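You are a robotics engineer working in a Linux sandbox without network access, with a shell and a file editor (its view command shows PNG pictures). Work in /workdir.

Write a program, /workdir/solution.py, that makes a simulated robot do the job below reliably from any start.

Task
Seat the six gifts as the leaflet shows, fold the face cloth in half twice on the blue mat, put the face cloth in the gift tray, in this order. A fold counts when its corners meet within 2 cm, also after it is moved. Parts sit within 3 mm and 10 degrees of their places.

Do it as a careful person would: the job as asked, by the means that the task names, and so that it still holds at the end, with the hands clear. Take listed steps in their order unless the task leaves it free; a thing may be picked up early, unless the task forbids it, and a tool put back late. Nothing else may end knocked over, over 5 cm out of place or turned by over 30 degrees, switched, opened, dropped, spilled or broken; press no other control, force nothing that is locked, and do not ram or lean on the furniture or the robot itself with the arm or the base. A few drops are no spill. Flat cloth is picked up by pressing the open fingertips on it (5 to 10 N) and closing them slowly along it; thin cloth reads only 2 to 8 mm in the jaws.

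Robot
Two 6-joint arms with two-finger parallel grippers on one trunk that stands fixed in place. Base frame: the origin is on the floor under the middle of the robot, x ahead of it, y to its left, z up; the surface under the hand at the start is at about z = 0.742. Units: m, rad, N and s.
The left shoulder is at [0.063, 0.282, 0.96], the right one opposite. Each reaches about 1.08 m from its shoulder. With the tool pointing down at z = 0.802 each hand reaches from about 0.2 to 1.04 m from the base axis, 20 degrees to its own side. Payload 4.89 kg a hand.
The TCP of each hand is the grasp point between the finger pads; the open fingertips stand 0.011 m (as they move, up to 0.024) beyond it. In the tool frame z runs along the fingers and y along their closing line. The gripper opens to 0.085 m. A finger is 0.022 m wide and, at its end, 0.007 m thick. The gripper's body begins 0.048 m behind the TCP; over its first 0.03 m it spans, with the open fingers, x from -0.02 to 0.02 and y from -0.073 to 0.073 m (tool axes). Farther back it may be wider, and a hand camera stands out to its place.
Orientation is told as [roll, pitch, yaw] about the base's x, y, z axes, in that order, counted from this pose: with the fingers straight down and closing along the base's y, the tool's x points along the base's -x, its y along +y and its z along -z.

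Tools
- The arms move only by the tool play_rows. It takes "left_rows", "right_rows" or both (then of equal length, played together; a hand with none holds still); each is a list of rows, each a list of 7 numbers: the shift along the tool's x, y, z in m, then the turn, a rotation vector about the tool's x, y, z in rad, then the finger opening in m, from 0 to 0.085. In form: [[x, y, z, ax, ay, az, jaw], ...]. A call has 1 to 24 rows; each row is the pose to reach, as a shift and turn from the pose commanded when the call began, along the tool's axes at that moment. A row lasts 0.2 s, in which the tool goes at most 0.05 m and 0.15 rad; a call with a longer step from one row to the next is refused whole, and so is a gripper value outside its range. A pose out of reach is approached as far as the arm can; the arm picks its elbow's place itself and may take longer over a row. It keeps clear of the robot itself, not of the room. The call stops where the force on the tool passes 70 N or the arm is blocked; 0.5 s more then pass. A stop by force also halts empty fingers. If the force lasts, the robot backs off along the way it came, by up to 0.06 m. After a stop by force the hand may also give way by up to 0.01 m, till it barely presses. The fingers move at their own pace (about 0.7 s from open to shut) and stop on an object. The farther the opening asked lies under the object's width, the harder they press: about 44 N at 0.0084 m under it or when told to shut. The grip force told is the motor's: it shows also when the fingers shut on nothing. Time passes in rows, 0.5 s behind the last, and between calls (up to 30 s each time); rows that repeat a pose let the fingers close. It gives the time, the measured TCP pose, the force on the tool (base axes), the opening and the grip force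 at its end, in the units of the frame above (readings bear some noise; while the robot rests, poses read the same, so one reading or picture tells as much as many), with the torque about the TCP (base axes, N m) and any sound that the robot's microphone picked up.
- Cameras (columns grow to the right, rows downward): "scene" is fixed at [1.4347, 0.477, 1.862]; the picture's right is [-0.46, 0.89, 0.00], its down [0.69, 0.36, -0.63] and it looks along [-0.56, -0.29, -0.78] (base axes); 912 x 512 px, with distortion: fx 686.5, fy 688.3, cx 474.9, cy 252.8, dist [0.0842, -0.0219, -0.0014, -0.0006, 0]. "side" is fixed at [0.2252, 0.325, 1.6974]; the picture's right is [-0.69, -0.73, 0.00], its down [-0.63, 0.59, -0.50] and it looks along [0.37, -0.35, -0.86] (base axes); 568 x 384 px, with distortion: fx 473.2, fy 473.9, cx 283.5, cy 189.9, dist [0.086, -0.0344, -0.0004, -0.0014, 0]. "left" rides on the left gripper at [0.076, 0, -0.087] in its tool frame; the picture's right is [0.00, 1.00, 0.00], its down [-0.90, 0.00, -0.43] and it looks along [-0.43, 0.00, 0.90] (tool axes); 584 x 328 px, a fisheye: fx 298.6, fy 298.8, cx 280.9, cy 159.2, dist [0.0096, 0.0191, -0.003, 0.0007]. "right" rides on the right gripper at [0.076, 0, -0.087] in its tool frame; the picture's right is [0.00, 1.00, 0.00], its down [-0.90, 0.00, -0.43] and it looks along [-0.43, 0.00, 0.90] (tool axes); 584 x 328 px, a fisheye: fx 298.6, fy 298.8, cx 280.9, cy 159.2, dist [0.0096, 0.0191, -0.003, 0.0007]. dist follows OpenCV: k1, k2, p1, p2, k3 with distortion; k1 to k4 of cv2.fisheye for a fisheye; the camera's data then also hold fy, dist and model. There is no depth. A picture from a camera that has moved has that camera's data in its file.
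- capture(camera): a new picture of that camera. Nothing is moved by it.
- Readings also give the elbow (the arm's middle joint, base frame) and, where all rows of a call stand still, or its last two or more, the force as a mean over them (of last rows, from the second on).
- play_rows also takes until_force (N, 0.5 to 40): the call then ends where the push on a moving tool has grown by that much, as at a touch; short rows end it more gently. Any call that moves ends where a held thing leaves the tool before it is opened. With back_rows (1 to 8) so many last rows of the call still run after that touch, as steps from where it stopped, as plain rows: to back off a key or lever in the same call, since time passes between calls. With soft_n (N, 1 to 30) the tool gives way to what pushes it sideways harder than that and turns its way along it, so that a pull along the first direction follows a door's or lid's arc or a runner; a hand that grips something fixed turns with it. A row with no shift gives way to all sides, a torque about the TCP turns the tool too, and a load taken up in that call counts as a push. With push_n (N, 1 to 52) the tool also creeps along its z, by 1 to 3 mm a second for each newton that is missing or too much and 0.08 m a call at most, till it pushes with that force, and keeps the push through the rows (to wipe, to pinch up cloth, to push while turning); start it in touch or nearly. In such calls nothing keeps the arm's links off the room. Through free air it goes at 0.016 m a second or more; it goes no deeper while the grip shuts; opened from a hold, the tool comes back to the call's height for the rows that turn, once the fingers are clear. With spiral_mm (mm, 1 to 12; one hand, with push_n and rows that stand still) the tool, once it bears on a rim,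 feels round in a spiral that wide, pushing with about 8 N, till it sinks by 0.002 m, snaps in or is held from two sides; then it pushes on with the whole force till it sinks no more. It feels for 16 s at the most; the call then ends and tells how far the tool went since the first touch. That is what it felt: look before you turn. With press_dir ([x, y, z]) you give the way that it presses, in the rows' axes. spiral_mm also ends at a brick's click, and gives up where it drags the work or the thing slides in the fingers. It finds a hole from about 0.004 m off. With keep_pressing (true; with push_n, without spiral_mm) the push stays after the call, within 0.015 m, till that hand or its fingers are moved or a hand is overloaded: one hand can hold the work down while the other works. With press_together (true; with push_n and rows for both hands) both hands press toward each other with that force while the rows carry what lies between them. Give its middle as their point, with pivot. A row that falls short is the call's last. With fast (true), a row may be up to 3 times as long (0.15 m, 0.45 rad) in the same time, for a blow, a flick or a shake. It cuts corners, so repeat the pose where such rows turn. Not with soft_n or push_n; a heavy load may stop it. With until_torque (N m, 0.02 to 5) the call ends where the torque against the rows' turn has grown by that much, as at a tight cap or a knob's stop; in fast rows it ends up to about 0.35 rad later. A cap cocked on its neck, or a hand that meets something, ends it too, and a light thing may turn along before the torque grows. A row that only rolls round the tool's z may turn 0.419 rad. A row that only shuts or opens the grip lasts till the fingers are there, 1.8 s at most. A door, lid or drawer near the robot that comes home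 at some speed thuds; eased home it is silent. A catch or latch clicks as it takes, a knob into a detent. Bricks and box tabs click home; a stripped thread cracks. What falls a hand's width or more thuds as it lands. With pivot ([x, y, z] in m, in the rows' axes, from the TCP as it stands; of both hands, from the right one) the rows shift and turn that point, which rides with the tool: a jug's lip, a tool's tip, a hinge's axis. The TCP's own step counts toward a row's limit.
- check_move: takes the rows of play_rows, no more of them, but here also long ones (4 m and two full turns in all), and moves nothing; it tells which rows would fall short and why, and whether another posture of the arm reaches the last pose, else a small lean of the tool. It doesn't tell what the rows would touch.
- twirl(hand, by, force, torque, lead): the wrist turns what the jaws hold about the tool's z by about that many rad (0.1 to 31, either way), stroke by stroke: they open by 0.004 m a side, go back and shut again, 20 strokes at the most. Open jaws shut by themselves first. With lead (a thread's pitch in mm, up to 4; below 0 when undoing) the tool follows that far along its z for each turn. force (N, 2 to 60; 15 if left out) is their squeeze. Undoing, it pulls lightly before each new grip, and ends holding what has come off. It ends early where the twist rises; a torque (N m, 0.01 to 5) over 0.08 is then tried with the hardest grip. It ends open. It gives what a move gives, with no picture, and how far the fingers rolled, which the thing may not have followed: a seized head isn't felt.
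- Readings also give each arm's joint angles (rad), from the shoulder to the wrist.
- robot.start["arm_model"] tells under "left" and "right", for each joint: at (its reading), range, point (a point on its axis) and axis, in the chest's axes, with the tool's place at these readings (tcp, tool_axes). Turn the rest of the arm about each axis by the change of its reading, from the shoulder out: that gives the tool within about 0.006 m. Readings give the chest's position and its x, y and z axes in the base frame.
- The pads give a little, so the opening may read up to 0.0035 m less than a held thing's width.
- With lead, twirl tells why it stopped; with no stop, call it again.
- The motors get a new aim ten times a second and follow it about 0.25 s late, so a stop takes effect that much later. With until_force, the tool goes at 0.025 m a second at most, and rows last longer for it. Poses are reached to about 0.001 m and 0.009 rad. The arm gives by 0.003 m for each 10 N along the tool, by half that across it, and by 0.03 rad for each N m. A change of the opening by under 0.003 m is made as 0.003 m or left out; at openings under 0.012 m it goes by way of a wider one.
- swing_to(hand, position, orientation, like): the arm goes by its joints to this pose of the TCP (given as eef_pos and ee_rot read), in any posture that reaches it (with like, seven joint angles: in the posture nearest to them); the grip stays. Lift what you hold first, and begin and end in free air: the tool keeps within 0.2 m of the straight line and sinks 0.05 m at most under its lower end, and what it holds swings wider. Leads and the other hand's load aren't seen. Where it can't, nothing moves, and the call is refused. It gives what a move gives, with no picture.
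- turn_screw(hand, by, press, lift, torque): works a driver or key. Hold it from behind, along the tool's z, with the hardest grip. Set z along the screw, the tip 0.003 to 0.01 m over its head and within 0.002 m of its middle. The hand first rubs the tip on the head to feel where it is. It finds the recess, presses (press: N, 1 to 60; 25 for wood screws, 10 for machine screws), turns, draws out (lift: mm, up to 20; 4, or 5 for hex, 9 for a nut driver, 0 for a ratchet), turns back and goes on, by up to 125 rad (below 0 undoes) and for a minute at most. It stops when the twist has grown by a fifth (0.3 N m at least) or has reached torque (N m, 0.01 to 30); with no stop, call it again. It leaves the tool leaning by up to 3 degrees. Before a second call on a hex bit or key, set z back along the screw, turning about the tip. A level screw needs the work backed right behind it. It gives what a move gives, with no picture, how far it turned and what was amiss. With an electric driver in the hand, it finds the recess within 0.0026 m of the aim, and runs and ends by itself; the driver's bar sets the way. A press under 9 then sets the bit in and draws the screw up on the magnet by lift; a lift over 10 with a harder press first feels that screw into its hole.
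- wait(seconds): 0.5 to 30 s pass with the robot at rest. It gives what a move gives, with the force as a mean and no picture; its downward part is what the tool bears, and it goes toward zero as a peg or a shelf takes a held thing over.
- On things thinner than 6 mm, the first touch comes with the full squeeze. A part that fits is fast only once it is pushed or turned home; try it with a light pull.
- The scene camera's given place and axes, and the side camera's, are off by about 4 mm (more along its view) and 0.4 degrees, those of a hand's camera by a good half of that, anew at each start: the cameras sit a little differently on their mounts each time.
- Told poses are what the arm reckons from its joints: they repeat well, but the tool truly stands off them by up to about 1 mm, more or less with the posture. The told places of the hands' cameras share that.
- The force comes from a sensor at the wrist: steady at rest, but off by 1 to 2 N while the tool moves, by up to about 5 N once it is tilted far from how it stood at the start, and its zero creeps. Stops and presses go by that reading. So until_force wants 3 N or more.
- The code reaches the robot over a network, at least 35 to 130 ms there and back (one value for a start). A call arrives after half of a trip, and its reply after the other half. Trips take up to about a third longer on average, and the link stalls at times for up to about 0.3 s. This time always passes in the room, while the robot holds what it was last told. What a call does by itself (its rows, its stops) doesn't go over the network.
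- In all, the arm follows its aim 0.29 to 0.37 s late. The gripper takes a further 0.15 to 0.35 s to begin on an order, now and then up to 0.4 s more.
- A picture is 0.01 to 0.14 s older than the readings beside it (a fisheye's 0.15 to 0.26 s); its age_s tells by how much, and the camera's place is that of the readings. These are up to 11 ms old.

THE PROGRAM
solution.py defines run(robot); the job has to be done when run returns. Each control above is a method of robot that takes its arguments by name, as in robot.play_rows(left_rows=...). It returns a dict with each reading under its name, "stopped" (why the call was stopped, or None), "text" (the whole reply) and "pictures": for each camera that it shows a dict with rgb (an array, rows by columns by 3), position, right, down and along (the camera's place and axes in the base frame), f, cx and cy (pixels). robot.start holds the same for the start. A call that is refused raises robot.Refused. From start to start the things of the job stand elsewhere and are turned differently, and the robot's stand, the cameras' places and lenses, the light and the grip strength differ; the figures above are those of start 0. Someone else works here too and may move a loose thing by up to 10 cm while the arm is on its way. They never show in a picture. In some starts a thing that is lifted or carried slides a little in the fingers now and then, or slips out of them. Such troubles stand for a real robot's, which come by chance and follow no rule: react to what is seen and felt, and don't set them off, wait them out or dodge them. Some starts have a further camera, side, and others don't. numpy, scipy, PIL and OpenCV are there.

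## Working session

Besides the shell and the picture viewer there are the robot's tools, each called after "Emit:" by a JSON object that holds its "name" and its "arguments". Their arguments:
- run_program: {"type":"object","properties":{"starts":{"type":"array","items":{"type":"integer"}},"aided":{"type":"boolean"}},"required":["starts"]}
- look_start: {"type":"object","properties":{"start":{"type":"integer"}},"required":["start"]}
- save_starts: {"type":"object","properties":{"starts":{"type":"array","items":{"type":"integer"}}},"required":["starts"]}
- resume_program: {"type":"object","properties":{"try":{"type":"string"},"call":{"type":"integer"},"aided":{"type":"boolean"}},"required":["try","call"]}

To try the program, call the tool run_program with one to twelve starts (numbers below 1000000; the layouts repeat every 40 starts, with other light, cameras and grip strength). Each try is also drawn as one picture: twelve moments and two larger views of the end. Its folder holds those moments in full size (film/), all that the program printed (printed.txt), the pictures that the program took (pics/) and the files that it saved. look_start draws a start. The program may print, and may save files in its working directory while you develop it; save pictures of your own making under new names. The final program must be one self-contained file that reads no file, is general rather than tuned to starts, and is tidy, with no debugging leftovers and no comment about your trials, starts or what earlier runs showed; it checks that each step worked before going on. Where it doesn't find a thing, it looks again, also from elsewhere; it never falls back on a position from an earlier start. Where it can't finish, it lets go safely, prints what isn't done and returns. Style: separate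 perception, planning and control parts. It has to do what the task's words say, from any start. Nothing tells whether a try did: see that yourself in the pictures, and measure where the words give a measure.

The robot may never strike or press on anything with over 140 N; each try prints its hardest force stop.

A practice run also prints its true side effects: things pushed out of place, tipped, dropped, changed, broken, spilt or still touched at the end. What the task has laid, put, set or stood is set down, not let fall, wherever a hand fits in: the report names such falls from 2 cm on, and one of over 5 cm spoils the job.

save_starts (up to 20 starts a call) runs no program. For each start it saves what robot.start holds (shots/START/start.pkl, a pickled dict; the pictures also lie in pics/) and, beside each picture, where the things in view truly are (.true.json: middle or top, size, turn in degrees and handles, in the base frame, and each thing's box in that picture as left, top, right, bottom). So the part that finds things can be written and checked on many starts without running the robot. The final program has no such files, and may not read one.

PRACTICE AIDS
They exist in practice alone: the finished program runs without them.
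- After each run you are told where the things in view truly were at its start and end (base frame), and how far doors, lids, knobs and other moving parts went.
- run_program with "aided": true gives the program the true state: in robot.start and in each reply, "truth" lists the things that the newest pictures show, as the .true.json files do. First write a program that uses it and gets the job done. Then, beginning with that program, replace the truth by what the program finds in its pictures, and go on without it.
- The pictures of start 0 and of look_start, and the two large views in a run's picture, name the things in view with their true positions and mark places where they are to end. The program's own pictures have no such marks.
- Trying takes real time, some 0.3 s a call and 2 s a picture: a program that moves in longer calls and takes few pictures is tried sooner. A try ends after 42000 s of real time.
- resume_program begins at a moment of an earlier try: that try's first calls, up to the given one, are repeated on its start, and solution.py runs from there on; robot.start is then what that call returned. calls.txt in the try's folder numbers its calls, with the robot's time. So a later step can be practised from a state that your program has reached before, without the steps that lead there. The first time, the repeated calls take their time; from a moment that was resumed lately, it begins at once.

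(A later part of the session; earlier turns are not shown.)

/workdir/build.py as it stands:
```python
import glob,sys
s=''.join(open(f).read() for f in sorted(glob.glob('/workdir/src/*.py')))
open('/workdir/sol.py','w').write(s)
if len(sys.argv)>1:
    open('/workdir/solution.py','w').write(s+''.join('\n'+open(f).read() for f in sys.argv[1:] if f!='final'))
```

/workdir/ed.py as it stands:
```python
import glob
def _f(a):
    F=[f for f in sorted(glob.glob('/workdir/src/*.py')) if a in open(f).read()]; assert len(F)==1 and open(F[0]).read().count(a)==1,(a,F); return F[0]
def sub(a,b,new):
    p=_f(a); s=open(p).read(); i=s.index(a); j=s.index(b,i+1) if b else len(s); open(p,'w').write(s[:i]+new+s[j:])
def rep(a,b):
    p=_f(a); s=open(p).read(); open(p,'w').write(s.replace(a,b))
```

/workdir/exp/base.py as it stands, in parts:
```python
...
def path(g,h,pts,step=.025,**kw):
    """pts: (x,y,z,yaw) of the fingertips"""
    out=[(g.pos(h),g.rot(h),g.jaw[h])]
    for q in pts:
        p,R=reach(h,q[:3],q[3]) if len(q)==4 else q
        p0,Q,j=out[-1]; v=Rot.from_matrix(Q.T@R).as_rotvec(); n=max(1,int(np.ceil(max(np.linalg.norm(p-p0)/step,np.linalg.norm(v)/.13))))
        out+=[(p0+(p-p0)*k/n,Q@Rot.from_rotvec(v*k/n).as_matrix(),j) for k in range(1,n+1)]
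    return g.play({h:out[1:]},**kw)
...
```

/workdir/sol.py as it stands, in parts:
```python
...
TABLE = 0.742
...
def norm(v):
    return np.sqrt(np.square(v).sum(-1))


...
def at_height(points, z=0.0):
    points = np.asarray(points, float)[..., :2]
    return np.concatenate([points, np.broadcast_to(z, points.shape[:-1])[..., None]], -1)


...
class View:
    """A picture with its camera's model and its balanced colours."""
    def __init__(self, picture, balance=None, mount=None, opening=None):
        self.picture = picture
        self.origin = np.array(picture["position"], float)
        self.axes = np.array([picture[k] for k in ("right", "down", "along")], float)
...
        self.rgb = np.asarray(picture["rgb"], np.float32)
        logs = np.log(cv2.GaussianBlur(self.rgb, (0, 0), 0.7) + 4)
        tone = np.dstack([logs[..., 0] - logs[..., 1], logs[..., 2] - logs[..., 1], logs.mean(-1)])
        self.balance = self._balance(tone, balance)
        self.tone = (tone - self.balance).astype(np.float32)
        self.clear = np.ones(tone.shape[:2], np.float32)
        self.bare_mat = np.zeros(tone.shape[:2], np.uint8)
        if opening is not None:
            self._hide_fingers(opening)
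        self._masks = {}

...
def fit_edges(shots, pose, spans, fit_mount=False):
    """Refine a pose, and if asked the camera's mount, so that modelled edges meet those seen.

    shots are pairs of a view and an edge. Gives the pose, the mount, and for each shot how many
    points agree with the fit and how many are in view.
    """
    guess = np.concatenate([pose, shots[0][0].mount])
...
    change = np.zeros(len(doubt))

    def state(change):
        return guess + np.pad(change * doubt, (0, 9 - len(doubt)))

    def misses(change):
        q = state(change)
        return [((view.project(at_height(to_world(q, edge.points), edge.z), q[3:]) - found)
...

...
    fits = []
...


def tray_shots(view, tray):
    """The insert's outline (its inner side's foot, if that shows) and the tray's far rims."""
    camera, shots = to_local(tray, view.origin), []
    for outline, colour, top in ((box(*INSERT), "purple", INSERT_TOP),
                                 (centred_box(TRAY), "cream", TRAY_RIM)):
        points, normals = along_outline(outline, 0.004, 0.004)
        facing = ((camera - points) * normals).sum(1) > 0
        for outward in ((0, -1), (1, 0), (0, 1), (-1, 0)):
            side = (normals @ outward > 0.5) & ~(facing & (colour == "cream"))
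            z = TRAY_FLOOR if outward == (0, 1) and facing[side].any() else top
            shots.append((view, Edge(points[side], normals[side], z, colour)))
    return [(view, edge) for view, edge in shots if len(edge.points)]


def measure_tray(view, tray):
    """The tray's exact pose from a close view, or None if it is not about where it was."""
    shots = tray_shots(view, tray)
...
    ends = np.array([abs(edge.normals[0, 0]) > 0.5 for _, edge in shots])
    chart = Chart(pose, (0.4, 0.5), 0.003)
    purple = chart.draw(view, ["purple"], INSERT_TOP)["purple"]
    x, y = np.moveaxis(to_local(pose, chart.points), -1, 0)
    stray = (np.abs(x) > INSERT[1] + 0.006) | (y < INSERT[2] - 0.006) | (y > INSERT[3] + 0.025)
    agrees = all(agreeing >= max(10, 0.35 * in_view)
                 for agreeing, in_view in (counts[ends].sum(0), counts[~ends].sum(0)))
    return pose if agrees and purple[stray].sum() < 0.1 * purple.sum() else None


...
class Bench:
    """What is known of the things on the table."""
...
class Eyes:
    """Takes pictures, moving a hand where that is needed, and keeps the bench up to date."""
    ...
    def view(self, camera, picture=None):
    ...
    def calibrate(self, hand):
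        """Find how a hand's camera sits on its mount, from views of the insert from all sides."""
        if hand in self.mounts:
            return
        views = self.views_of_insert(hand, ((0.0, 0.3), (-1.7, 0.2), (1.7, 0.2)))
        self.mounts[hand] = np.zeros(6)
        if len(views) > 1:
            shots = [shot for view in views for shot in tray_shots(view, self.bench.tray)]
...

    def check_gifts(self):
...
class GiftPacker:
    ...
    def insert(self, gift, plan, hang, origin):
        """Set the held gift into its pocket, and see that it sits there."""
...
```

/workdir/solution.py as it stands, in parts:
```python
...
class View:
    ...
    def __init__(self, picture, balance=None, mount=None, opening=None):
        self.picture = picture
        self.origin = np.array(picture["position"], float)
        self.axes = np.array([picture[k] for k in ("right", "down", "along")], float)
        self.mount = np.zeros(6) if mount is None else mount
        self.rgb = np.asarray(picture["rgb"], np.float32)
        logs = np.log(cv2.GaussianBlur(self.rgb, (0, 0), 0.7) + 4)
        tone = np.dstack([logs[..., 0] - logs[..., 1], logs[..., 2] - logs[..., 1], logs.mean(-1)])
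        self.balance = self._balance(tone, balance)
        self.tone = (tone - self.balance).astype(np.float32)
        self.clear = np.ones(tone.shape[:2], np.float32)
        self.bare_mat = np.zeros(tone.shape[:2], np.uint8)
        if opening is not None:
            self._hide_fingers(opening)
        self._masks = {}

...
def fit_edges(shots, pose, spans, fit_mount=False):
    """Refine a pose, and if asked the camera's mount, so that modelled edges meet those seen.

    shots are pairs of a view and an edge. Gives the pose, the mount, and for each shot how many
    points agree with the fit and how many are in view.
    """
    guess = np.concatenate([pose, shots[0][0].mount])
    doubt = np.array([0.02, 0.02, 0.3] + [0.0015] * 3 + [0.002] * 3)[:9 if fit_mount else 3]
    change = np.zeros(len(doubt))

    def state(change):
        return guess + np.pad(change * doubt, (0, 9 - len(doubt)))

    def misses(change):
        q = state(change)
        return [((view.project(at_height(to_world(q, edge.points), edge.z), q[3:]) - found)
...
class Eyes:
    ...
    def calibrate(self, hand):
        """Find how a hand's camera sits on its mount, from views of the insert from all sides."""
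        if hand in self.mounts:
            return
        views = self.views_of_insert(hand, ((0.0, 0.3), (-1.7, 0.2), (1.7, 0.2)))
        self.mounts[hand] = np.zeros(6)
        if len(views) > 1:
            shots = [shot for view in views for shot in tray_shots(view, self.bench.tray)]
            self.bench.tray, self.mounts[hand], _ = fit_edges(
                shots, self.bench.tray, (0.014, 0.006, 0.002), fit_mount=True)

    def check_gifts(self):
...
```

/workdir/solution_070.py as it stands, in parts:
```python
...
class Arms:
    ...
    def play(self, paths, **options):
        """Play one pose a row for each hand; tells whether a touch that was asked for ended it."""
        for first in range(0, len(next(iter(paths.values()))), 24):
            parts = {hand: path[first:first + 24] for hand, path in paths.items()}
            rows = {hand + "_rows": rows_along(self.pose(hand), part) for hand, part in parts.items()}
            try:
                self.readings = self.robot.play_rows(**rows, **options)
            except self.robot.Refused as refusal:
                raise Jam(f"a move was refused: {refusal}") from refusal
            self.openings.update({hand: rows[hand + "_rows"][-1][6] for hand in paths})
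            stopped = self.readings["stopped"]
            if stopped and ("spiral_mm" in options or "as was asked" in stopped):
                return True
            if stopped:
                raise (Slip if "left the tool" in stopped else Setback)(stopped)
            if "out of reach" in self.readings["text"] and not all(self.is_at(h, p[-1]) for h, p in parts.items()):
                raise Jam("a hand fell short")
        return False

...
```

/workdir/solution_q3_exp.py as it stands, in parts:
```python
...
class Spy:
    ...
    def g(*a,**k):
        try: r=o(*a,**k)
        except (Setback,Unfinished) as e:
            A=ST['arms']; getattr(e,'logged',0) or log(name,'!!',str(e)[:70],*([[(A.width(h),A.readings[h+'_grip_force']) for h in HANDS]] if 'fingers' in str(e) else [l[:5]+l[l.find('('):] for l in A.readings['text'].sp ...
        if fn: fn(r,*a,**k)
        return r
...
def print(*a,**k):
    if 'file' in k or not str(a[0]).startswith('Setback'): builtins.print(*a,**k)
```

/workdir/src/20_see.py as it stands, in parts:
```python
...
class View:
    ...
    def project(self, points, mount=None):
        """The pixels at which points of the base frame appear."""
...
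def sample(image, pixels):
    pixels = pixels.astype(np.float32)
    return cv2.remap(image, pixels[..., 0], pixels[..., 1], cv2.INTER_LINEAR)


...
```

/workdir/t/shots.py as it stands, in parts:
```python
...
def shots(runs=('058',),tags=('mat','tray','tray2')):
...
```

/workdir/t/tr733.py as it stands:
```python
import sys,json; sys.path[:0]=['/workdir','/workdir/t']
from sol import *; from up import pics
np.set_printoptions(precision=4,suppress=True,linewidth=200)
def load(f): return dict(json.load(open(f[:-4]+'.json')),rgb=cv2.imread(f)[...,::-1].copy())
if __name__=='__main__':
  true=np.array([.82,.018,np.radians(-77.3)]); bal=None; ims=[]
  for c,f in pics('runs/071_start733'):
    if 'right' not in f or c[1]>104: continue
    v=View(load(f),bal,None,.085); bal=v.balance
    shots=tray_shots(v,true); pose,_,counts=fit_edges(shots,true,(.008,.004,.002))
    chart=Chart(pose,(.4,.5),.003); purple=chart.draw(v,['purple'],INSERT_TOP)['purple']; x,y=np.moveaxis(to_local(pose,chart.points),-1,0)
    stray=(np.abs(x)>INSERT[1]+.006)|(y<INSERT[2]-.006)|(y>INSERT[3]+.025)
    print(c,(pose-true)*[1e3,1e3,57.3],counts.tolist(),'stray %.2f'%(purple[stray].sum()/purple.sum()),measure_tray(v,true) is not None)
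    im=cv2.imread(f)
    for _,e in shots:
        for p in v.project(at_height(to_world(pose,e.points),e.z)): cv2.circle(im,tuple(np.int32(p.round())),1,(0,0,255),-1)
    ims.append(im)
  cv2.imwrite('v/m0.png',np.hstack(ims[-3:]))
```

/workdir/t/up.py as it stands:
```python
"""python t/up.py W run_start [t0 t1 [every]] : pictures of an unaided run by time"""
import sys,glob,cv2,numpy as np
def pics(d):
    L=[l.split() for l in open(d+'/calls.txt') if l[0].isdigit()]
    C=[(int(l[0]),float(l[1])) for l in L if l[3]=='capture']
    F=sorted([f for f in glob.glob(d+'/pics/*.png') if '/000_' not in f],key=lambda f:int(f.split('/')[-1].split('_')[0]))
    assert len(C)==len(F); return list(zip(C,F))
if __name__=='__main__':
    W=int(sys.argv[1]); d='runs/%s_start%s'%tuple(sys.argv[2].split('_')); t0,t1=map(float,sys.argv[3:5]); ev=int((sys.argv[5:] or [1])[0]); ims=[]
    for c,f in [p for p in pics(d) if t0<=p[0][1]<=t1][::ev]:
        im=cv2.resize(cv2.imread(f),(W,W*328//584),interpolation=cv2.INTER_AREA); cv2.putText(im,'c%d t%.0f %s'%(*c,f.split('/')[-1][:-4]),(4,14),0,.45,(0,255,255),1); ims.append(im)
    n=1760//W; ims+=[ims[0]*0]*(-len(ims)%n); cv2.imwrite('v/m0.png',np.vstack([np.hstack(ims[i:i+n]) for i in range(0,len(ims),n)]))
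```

```bash
cd /workdir && diff -rq src src_070; python - <<'E'
from ed import *
rep('''        self.mount = np.zeros(6) if mount is None else mount
''','''        self.calibrated = mount is not None
        self.mount = mount if self.calibrated else np.zeros(6)
''')
rep('''    doubt = np.array([0.02, 0.02, 0.3] + [0.0015] * 3 + [0.002] * 3)[:9 if fit_mount else 3]''',
    '''    doubt = np.array([0.02, 0.02, 0.3, 0.0015, 0.0015, 0.003, 0.002, 0.002, 0.002])[:9 if fit_mount else 3]''')
rep('''def tray_shots(view, tray):''','''def fit_with_mount(shots, pose):
    """Like fit_edges, for a camera that is not yet calibrated and may sit well off along its view."""
    fits = []
    for depth in (0.0, 0.008, -0.008):
        shots[0][0].mount = np.array([0.0, 0.0, depth, 0.0, 0.0, 0.0])
        fits.append(fit_edges(shots, pose, (0.014, 0.006, 0.002), fit_mount=True))
    return max(fits, key=lambda fit: fit[2][:, 0].sum())


def tray_shots(view, tray):''')
rep('''    pose, _, counts = fit_edges(shots, tray, (0.008, 0.004, 0.002))
''','''    pose, _, counts = fit_edges(shots, tray, (0.008, 0.004, 0.002)) if view.calibrated else fit_with_mount(shots, tray)
''')
rep('''            self.bench.tray, self.mounts[hand], _ = fit_edges(
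                shots, self.bench.tray, (0.014, 0.006, 0.002), fit_mount=True)
''','''            self.bench.tray, self.mounts[hand], _ = fit_with_mount(shots, self.bench.tray)
''')
E
python build.py; grep -n "measure_tray(\|track_tray(" sol.py
cat > t/recal.py <<'E'
import sys,pickle,time,types; sys.path[:0]=['/workdir','/workdir/t']
from tr733 import load,np
import sol,solution_070 as old
from multiprocessing import Pool
R=pickle.load(open('t/mounts.pkl','rb'))
def one(a):
    i,name,total=a; r=R[i]; S={'old':old,'new':sol}[name]; extra=0 if total is None else total-r['mount'][2]; V=[]
    for f in r['files']:
        p=load(f); p['position']=np.array(p['position'])-extra*np.array(p['along']); V.append(S.View(p,r['bal'],None,.085))
    b=S.Bench(); b.mat=r['mat']; g=np.random.default_rng(i); b.tray=r['pose']+g.normal(0,[.003,.003,.015])
    e=S.Eyes(types.SimpleNamespace(start={'pictures':{}}),None,b); it=iter(V); e.look_at=lambda *a:next(it); e.find_tray=lambda:None; t=time.process_time()
    try: e.calibrate(r['h'])
    except S.Setback: return [np.nan]*3
    return np.linalg.norm((b.tray-r['pose'])[:2])*1e3,abs(e.mounts[r['h']][2]-extra-r['mount'][2])*1e3,time.process_time()-t
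with Pool(2) as p:
    for total in (None,.009,-.009,.013,-.013):
        for name in ('old','new'):
            X=np.array(p.map(one,[(i,name,total) for i in range(0,96,1 if total is None else 3)])); ok=~np.isnan(X[:,0])
            print(total,name,'rejected %d/%d'%((~ok).sum(),len(X)),*(('tray',np.percentile(X[ok,0],[50,95,100]).round(2),'depth',np.percentile(X[ok,1],[50,95,100]).round(2),'cpu %.1f'%X[ok,2].mean()) if ok.any() else ()),flush=True)
E
OMP_NUM_THREADS=1 timeout 560 python t/recal.py
```

```text
521:def measure_tray(view, tray):
2108:    def track_tray(self, view):
2111:        pose = measure_tray(view, bench.tray)
2114:            pose = measure_tray(view, rough) if score > 0.25 else None
2124:        if view and not self.track_tray(view):
2228:                self.track_tray(view)
2456:        self.eyes.track_tray(view)
2466:            if not self.eyes.track_tray(self.eyes.view(plan.hand)):
None old rejected 1/96 tray [0.08 0.23 0.34] depth [0.02 0.05 0.09] cpu 0.5
None new rejected 0/96 tray [0.08 0.23 0.34] depth [0.01 0.06 0.11] cpu 1.9
0.009 old rejected 4/32 tray [0.07 0.18 0.2 ] depth [0.04 0.1  0.14] cpu 0.7
0.009 new rejected 0/32 tray [0.11 0.19 0.21] depth [0.01 0.1  0.11] cpu 1.7
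-0.009 old rejected 2/32 tray [0.08 0.22 0.24] depth [0.04 0.06 0.07] cpu 0.6
-0.009 new rejected 0/32 tray [0.09 0.21 0.24] depth [0.01 0.03 0.04] cpu 1.9
0.013 old rejected 2/32 tray [0.1  0.19 0.22] depth [0.07 0.1  0.16] cpu 0.7
0.013 new rejected 0/32 tray [0.12 0.19 0.21] depth [0.02 0.11 0.11] cpu 2.0
-0.013 old rejected 1/32 tray [0.1  0.24 0.28] depth [0.07 0.09 0.1 ] cpu 0.6
-0.013 new rejected 0/32 tray [0.09 0.22 0.25] depth [0.01 0.04 0.05] cpu 2.0
```

View /workdir/runs/071_start742/film.png

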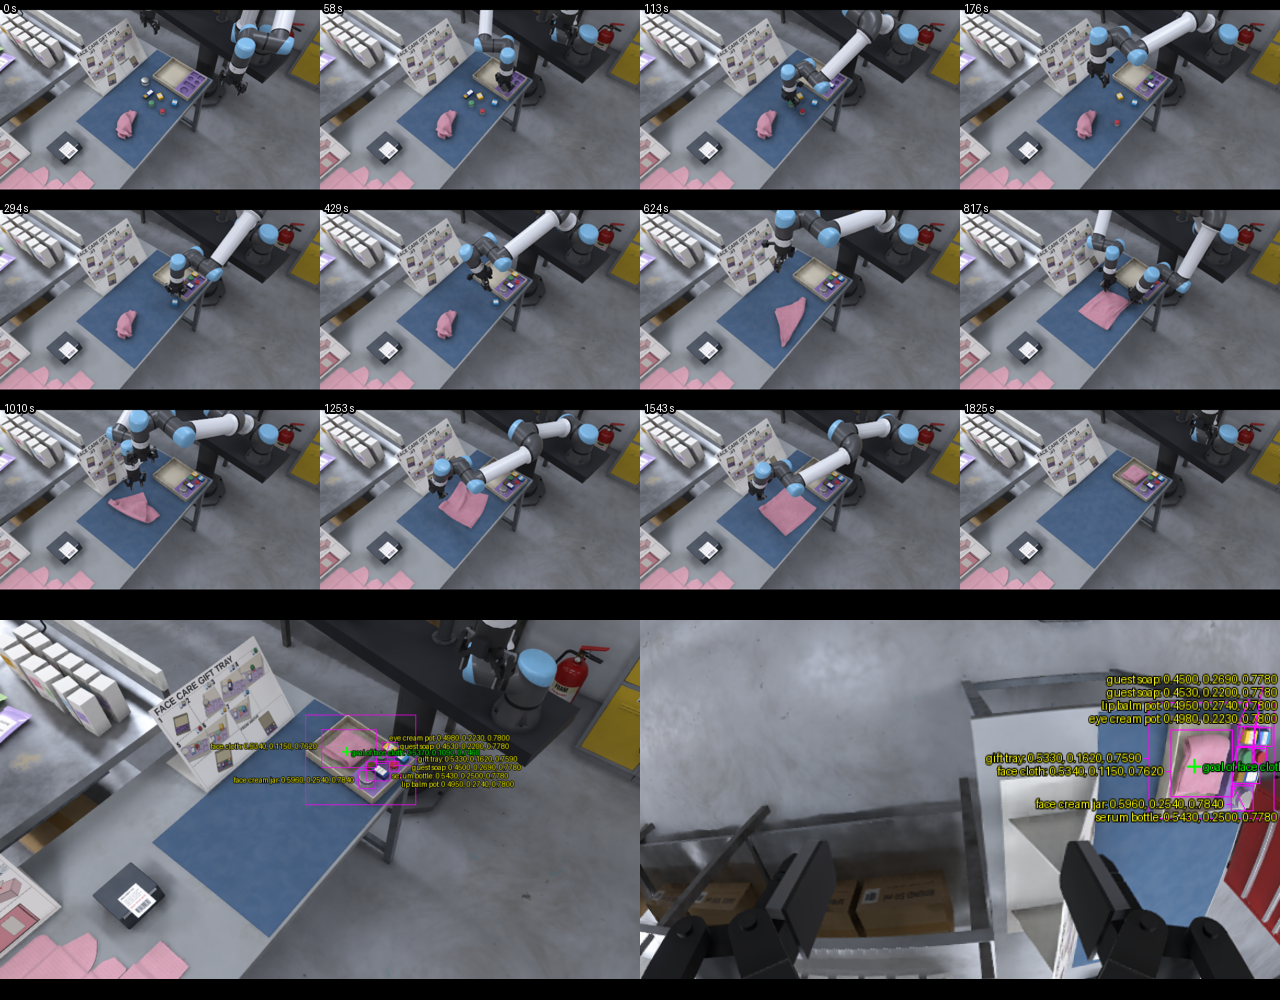

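```bash
cd /workdir && cat > t/seq.py <<'E'
"""overhead cloth views of an unaided run, rectified"""
import sys; sys.path[:0]=['/workdir','/workdir/t']
from tr733 import *
ims=[]
for s,cx,cy,t0,t1 in (('742',.79,.13,480,1600),('745',.79,-.19,250,1250)):
    for c,f in pics('runs/071_start'+s):
        if not t0<c[1]<t1 or 'scene' in f or 'side' in f: continue
        p=load(f)
        if p['position'][2]<TABLE+.36: continue
        v=View(p); X,Y=np.meshgrid(np.linspace(.33,-.27,126)+cx,np.linspace(.3,-.3,126)+cy,indexing='ij')
        im=sample(cv2.GaussianBlur(cv2.imread(f),(0,0),.8),v.project(at_height(np.dstack([X,Y]),TABLE))); cv2.putText(im,'%s:%d'%(s,c[0]),(2,10),0,.35,(0,255,255),1); ims.append(im)
    ims+=[ims[0]*0]*(-len(ims)%13)
cv2.imwrite('v/m0.png',np.vstack([np.hstack(ims[i:i+13]) for i in range(0,len(ims),13)]))
E
python t/seq.py; awk 'NF>4' runs/071_start715/calls.txt | head; ls runs/071_start715
```

```text
calls.txt
film
film.png
pics
printed.txt
solution.py
```

View /workdir/v/m0.png

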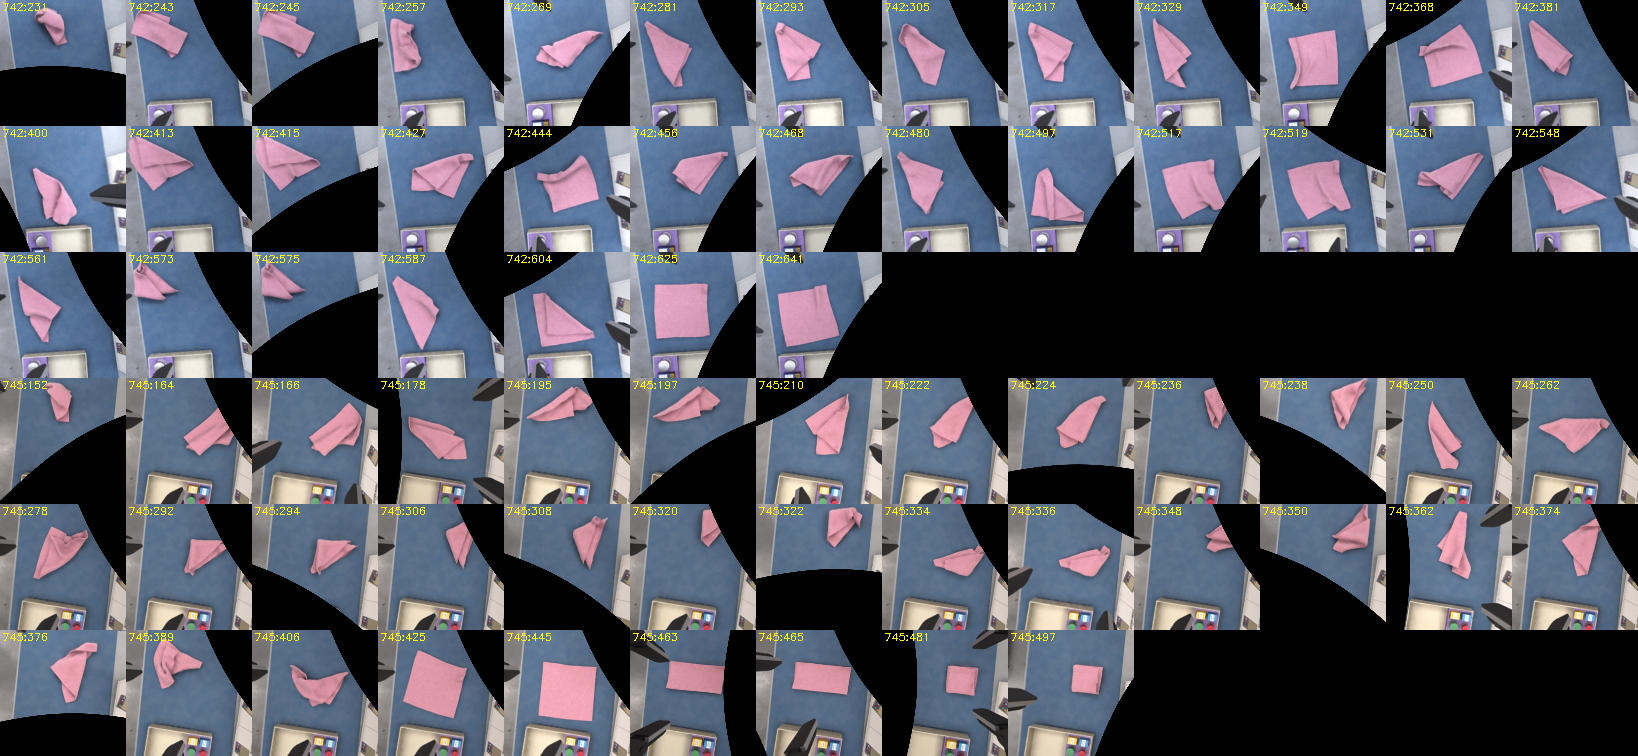

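View /workdir/runs/071_start715/film.png

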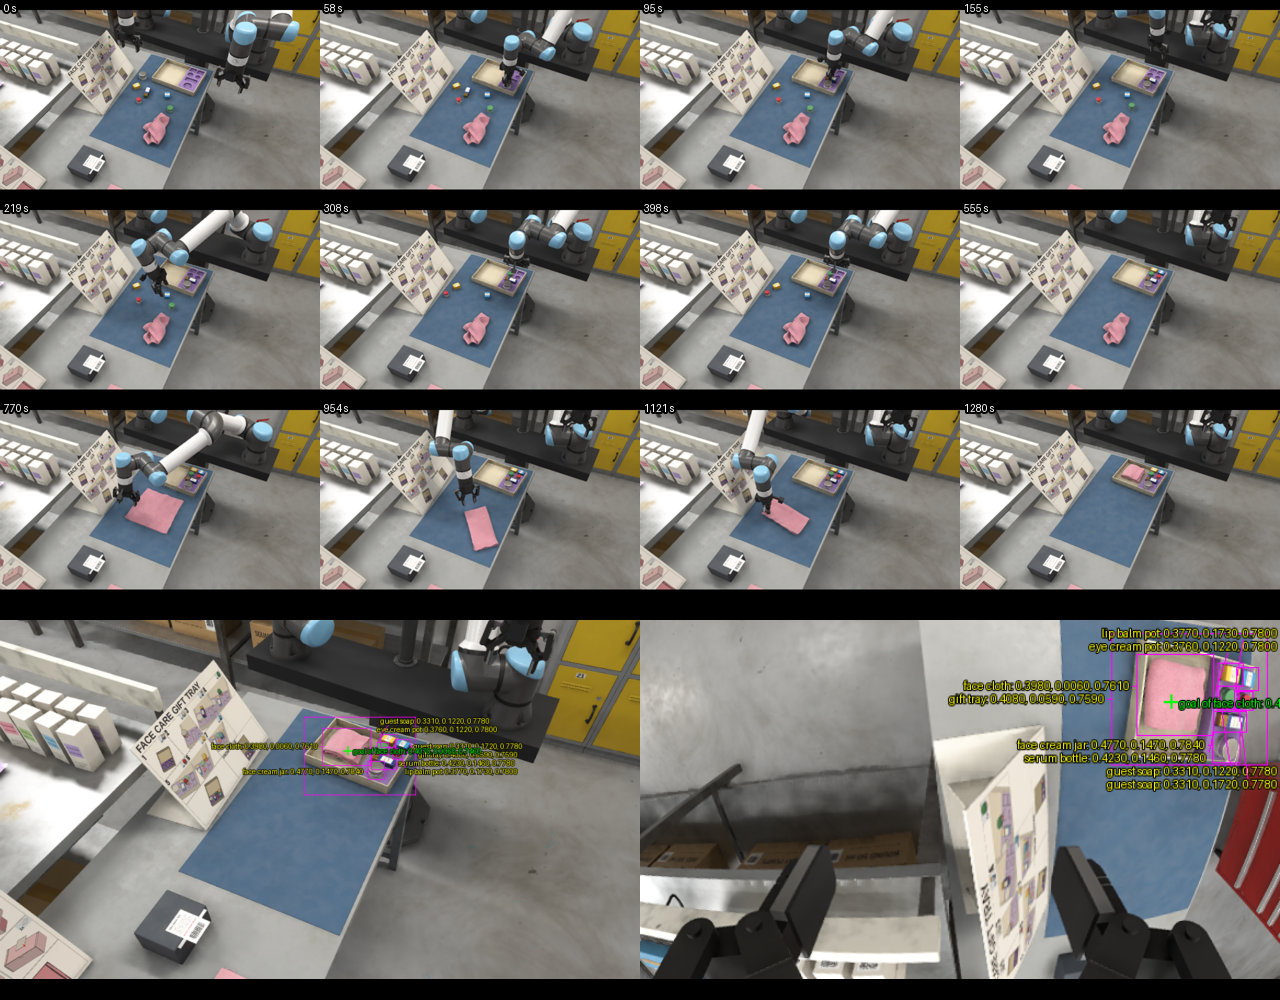

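```bash
cd /workdir && python - <<'E'
import sys; sys.path.insert(0,'t')
from up import pics
d='runs/071_start715'; cam={c[0]:f.split('_')[-1][0].upper() for c,f in pics(d)}
L=[l.split() for l in open(d+'/calls.txt') if l[0].isdigit()]; t=0; out=''
for l in L:
    n,tt=int(l[0]),float(l[1]); out+=(' %s%d'%(cam[n],n) if n in cam else ' %.0f'%(tt-t)); t=tt
print(out)
E
```

```text
 2 3 R3 16 L5 4 L7 5 L9 4 4 L12 1 L14 1 2 2 1 6 1 L21 1 2 4 1 2 2 L28 3 L30 2 2 2 1 5 6 2 L38 2 2 18 2 2 2 L45 3 L47 1 2 2 1 2 1 1 1 4 4 R58 3 R60 5 R62 6 R64 4 R66 3 R68 4 R70 6 4 R73 S74 S75 6 3 R78 3 R80 4 R82 2 L84 4 2 L87 11 L89 3 L91 4 L93 3 L95 9 1 4 R99 1 2 2 1 5 R105 2 3 2 2 2 R111 4 4 L114 1 2 2 2 2 1 3 L122 4 L124 3 L126 4 L128 4 L130 S131 S132 3 L134 2 L136 4 L138 2 L140 2 L142 10 6 2 R146 2 R148 2 R150 2 R152 9 5 L155 1 2 2 1 2 2 1 1 3 L165 5 L167 3 L169 4 L171 4 L173 S174 S175 3 L177 2 L179 4 L181 2 L183 2 L185 10 6 2 R189 2 R191 2 R193 2 R195 8 5 L198 1 2 2 1 6 3 L205 2 2 4 2 1 2 L212 3 L214 2 2 2 1 6 2 L221 2 2 12 1 2 2 L228 4 R230 2 2 2 1 4 5 R237 2 4 1 2 2 R243 4 4 L246 4 L248 10 L250 3 L252 2 2 3 3 2 1 2 L260 3 L262 2 2 4 2 2 1 2 L270 3 L272 2 2 4 4 5 2 2 1 3 L282 2 L284 2 2 3 4 4 2 2 1 3 L294 8 2 4 L298 1 2 4 4 2 4 2 2 1 1 4 3 L311 6 6 R314 2 2 2 2 6 4 3 4 2 2 1 1 5 3 L329 7 L331 4 L333 6 2 4 4 R338 2 2 5 4 2 2 1 1 5 2 L349 6 3 L352 2 L354 6 1 L357 2 2 9 4 2 2 1 2 L366 4 4 R369 2 2 1 2 1 1 1 R377 4 R379 2 2 2 2 1 1 4 R387 1 1 1 9 R392 6 2 4 L396 2 2 4 4 4 2 2 1 3 L406 9 4 4 R410 1 2 4 5 3 4 2 2 1 1 5 3 L423 12 5 L426 2 2 1 2 9 4 4 4 2 2 1 1 4 3 L441 7 L443 2 L445 4 6 3 R449 2 2 9 4 2 2 1 1 4 2 L460 2 L462 3 L464 5 4 R467 2 2 2 2 1 1 6 3 R476 3 R478 6 3 5 L482 2 2 5 4 2 2 1 2 L491 3 L493 2 2 1 2 1 1 2 L501 5 L503 3 L505 2 2 8 6 5 6 2 4 2 4 3 R517 3 4 L520 2 2 1 2 1 1 6 2 L529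 2 L531 2 L533 5 L535 2 1 3
```

```bash
cd /workdir && cat > solution.py <<'E'
def run(robot):
    print(robot.start["stopped"])
    print("\n".join(l[:400] for l in robot.start["text"].split("\n") if not l.startswith(("right", "chest")) and "joint" not in l))
E
```

```text
(no output)
```

Emit:
{"name": "resume_program", "arguments": {"try": "071_start715", "call": 41}}

```text
start 715: the program ran to its end; ended at 112 s after 0 calls; force stops 0; side effects: wj gift is still touched; wj serum is still touched; picture: runs/072_start715/film.png
truly, at the start (base frame, m): gift tray middle [0.405, 0.053, 0.759], turned -179.0 degrees; face cream jar middle [0.514, -0.156, 0.76], turned 119.0 degrees; serum bottle middle [0.621, -0.057, 0.754], turned -76.0 degrees; eye cream pot middle [0.672, 0.129, 0.756], turned -152.0 degrees; lip balm pot middle [0.703, -0.064, 0.756], turned -141.0 degrees; guest soap middle [0.61, -0.142, 0.754], turned 59.0 degrees; guest soap middle [0.587, 0.064, 0.754], turned -61.0 degrees; face cloth middle [0.83, 0.131, 0.765], its own corners [[0.914, 0.144, 0.745], [0.793, 0.098, 0.748], [0.711, 0.092, 0.745], [0.864, 0.099, 0.777]], 28% lying open; blue mat top [0.629, 0.028, 0.742], turned -175.0 degrees; gift tray top [0.406, 0.0, 0.746], turned -179.0 degrees; gift leaflet middle [0.693, -0.314, 0.873], turned -171.0 degrees
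truly, at the end (base frame, m): gift tray middle [0.408, 0.054, 0.759], turned -180.0 degrees; face cream jar middle [0.477, 0.142, 0.784], turned 89.0 degrees; serum bottle middle [0.423, 0.141, 0.778], turned -179.0 degrees; eye cream pot middle [0.672, 0.129, 0.756], turned -152.0 degrees; lip balm pot middle [0.703, -0.064, 0.756], turned -141.0 degrees; guest soap middle [0.61, -0.142, 0.754], turned 59.0 degrees; guest soap middle [0.587, 0.064, 0.754], turned -61.0 degrees; face cloth middle [0.83, 0.131, 0.765], its own corners [[0.914, 0.144, 0.745], [0.793, 0.098, 0.748], [0.711, 0.092, 0.745], [0.864, 0.099, 0.777]], 28% lying open; blue mat top [0.629, 0.028, 0.742], turned -175.0 degrees; gift tray top [0.408, 0.001, 0.746], turned -180.0 degrees
None
time: 112.5
left_eef_pos: [0.4231, 0.1414, 0.799]
left_ee_rot: [0.0, -0.003, 1.59]
left_ft_force: [0.0, 7.5, 7.1]
left_mean force: [-0.6, 0.5, 6.0]
left_moment: [0.09, -0.09, -0.03]
left_width: 0.0281
left_grip_force: 16.8
left_elbow: [0.1709, 0.371, 1.367]
the left tool went since the first touch: [0.0038, 0.0003, -0.0035]
```

Emit:
{"name": "resume_program", "arguments": {"try": "071_start715", "call": 224}}

```text
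start 715: the program ran to its end; ended at 505 s after 0 calls; force stops 0; side effects: none; picture: runs/073_start715/film.png
truly, at the start (base frame, m): gift tray middle [0.405, 0.053, 0.759], turned -179.0 degrees; face cream jar middle [0.514, -0.156, 0.76], turned 119.0 degrees; serum bottle middle [0.621, -0.057, 0.754], turned -76.0 degrees; eye cream pot middle [0.672, 0.129, 0.756], turned -152.0 degrees; lip balm pot middle [0.703, -0.064, 0.756], turned -141.0 degrees; guest soap middle [0.61, -0.142, 0.754], turned 59.0 degrees; guest soap middle [0.587, 0.064, 0.754], turned -61.0 degrees; face cloth middle [0.83, 0.131, 0.765], its own corners [[0.914, 0.144, 0.745], [0.793, 0.098, 0.748], [0.711, 0.092, 0.745], [0.864, 0.099, 0.777]], 28% lying open; blue mat top [0.629, 0.028, 0.742], turned -175.0 degrees; gift tray top [0.406, 0.0, 0.746], turned -179.0 degrees; gift leaflet middle [0.693, -0.314, 0.873], turned -171.0 degrees
truly, at the end (base frame, m): gift tray middle [0.409, 0.054, 0.759], turned -180.0 degrees; face cream jar middle [0.478, 0.142, 0.784], turned 89.0 degrees; serum bottle middle [0.424, 0.141, 0.778], turned -179.0 degrees; eye cream pot middle [0.377, 0.117, 0.78], turned -153.0 degrees; lip balm pot middle [0.696, -0.16, 0.756], turned -140.0 degrees; guest soap middle [0.61, -0.142, 0.754], turned 59.0 degrees; guest soap middle [0.587, 0.064, 0.754], turned -61.0 degrees; face cloth middle [0.83, 0.131, 0.765], its own corners [[0.914, 0.144, 0.745], [0.793, 0.098, 0.748], [0.711, 0.092, 0.745], [0.864, 0.099, 0.777]], 28% lying open; blue mat top [0.629, 0.028, 0.742], turned -175.0 degrees; gift tray top [0.409, 0.001, 0.746], turned -180.0 degrees
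None
time: 505.0
left_eef_pos: [-0.4528, 0.2126, 0.5838]
left_ee_rot: [0.307, -0.119, -1.229]
left_ft_force: [-0.3, 0.5, 1.2]
left_mean force: [-0.2, 0.49, 1.04]
left_moment: [-0.07, 0.01, -0.03]
left_width: 0.0245
left_grip_force: 0.0
left_elbow: [-0.2441, 0.241, 1.197]
```

```bash
cd /workdir && python - <<'E'
from ed import *
rep('''            stopped = self.readings["stopped"]
''','''            stopped = self.readings["stopped"]
            if stopped and "passed its limit" in stopped:
                print(f"Force stop at {self.readings['time']} s: {stopped}.")
''')
E
python build.py final && awk 'length>120' solution.py; python -c "import solution" && diff solution_070.py solution.py; cp solution.py solution_074.py; cp -r src src_074; grep -n "ST\['t'\]=r.get('time'" exp/dbg.py | cut -c1-60; python -c "
import pickle,glob; print('time' in pickle.load(open(sorted(glob.glob('shots/*/start.pkl'))[0],'rb')))"
```

```text
207c207,208
<         self.mount = np.zeros(6) if mount is None else mount
---
>         self.calibrated = mount is not None
>         self.mount = mount if self.calibrated else np.zeros(6)
471c472
<     doubt = np.array([0.02, 0.02, 0.3] + [0.0015] * 3 + [0.002] * 3)[:9 if fit_mount else 3]
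---
>     doubt = np.array([0.02, 0.02, 0.3, 0.0015, 0.0015, 0.003, 0.002, 0.002, 0.002])[:9 if fit_mount else 3]
496a498,506
> def fit_with_mount(shots, pose):
>     """Like fit_edges, for a camera that is not yet calibrated and may sit well off along its view."""
>     fits = []
>     for depth in (0.0, 0.008, -0.008):
>         shots[0][0].mount = np.array([0.0, 0.0, depth, 0.0, 0.0, 0.0])
>         fits.append(fit_edges(shots, pose, (0.014, 0.006, 0.002), fit_mount=True))
>     return max(fits, key=lambda fit: fit[2][:, 0].sum())
> 
> 
514c524
<     pose, _, counts = fit_edges(shots, tray, (0.008, 0.004, 0.002))
---
>     pose, _, counts = fit_edges(shots, tray, (0.008, 0.004, 0.002)) if view.calibrated else fit_with_mount(shots, tray)
1888a1899,1900
>             if stopped and "passed its limit" in stopped:
>                 print(f"Force stop at {self.readings['time']} s: {stopped}.")
2137,2138c2149
<             self.bench.tray, self.mounts[hand], _ = fit_edges(
<                 shots, self.bench.tray, (0.014, 0.006, 0.002), fit_mount=True)
---
>             self.bench.tray, self.mounts[hand], _ = fit_with_mount(shots, self.bench.tray)
8:        ST['t']=r.get('time',ST['t'])
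True
```

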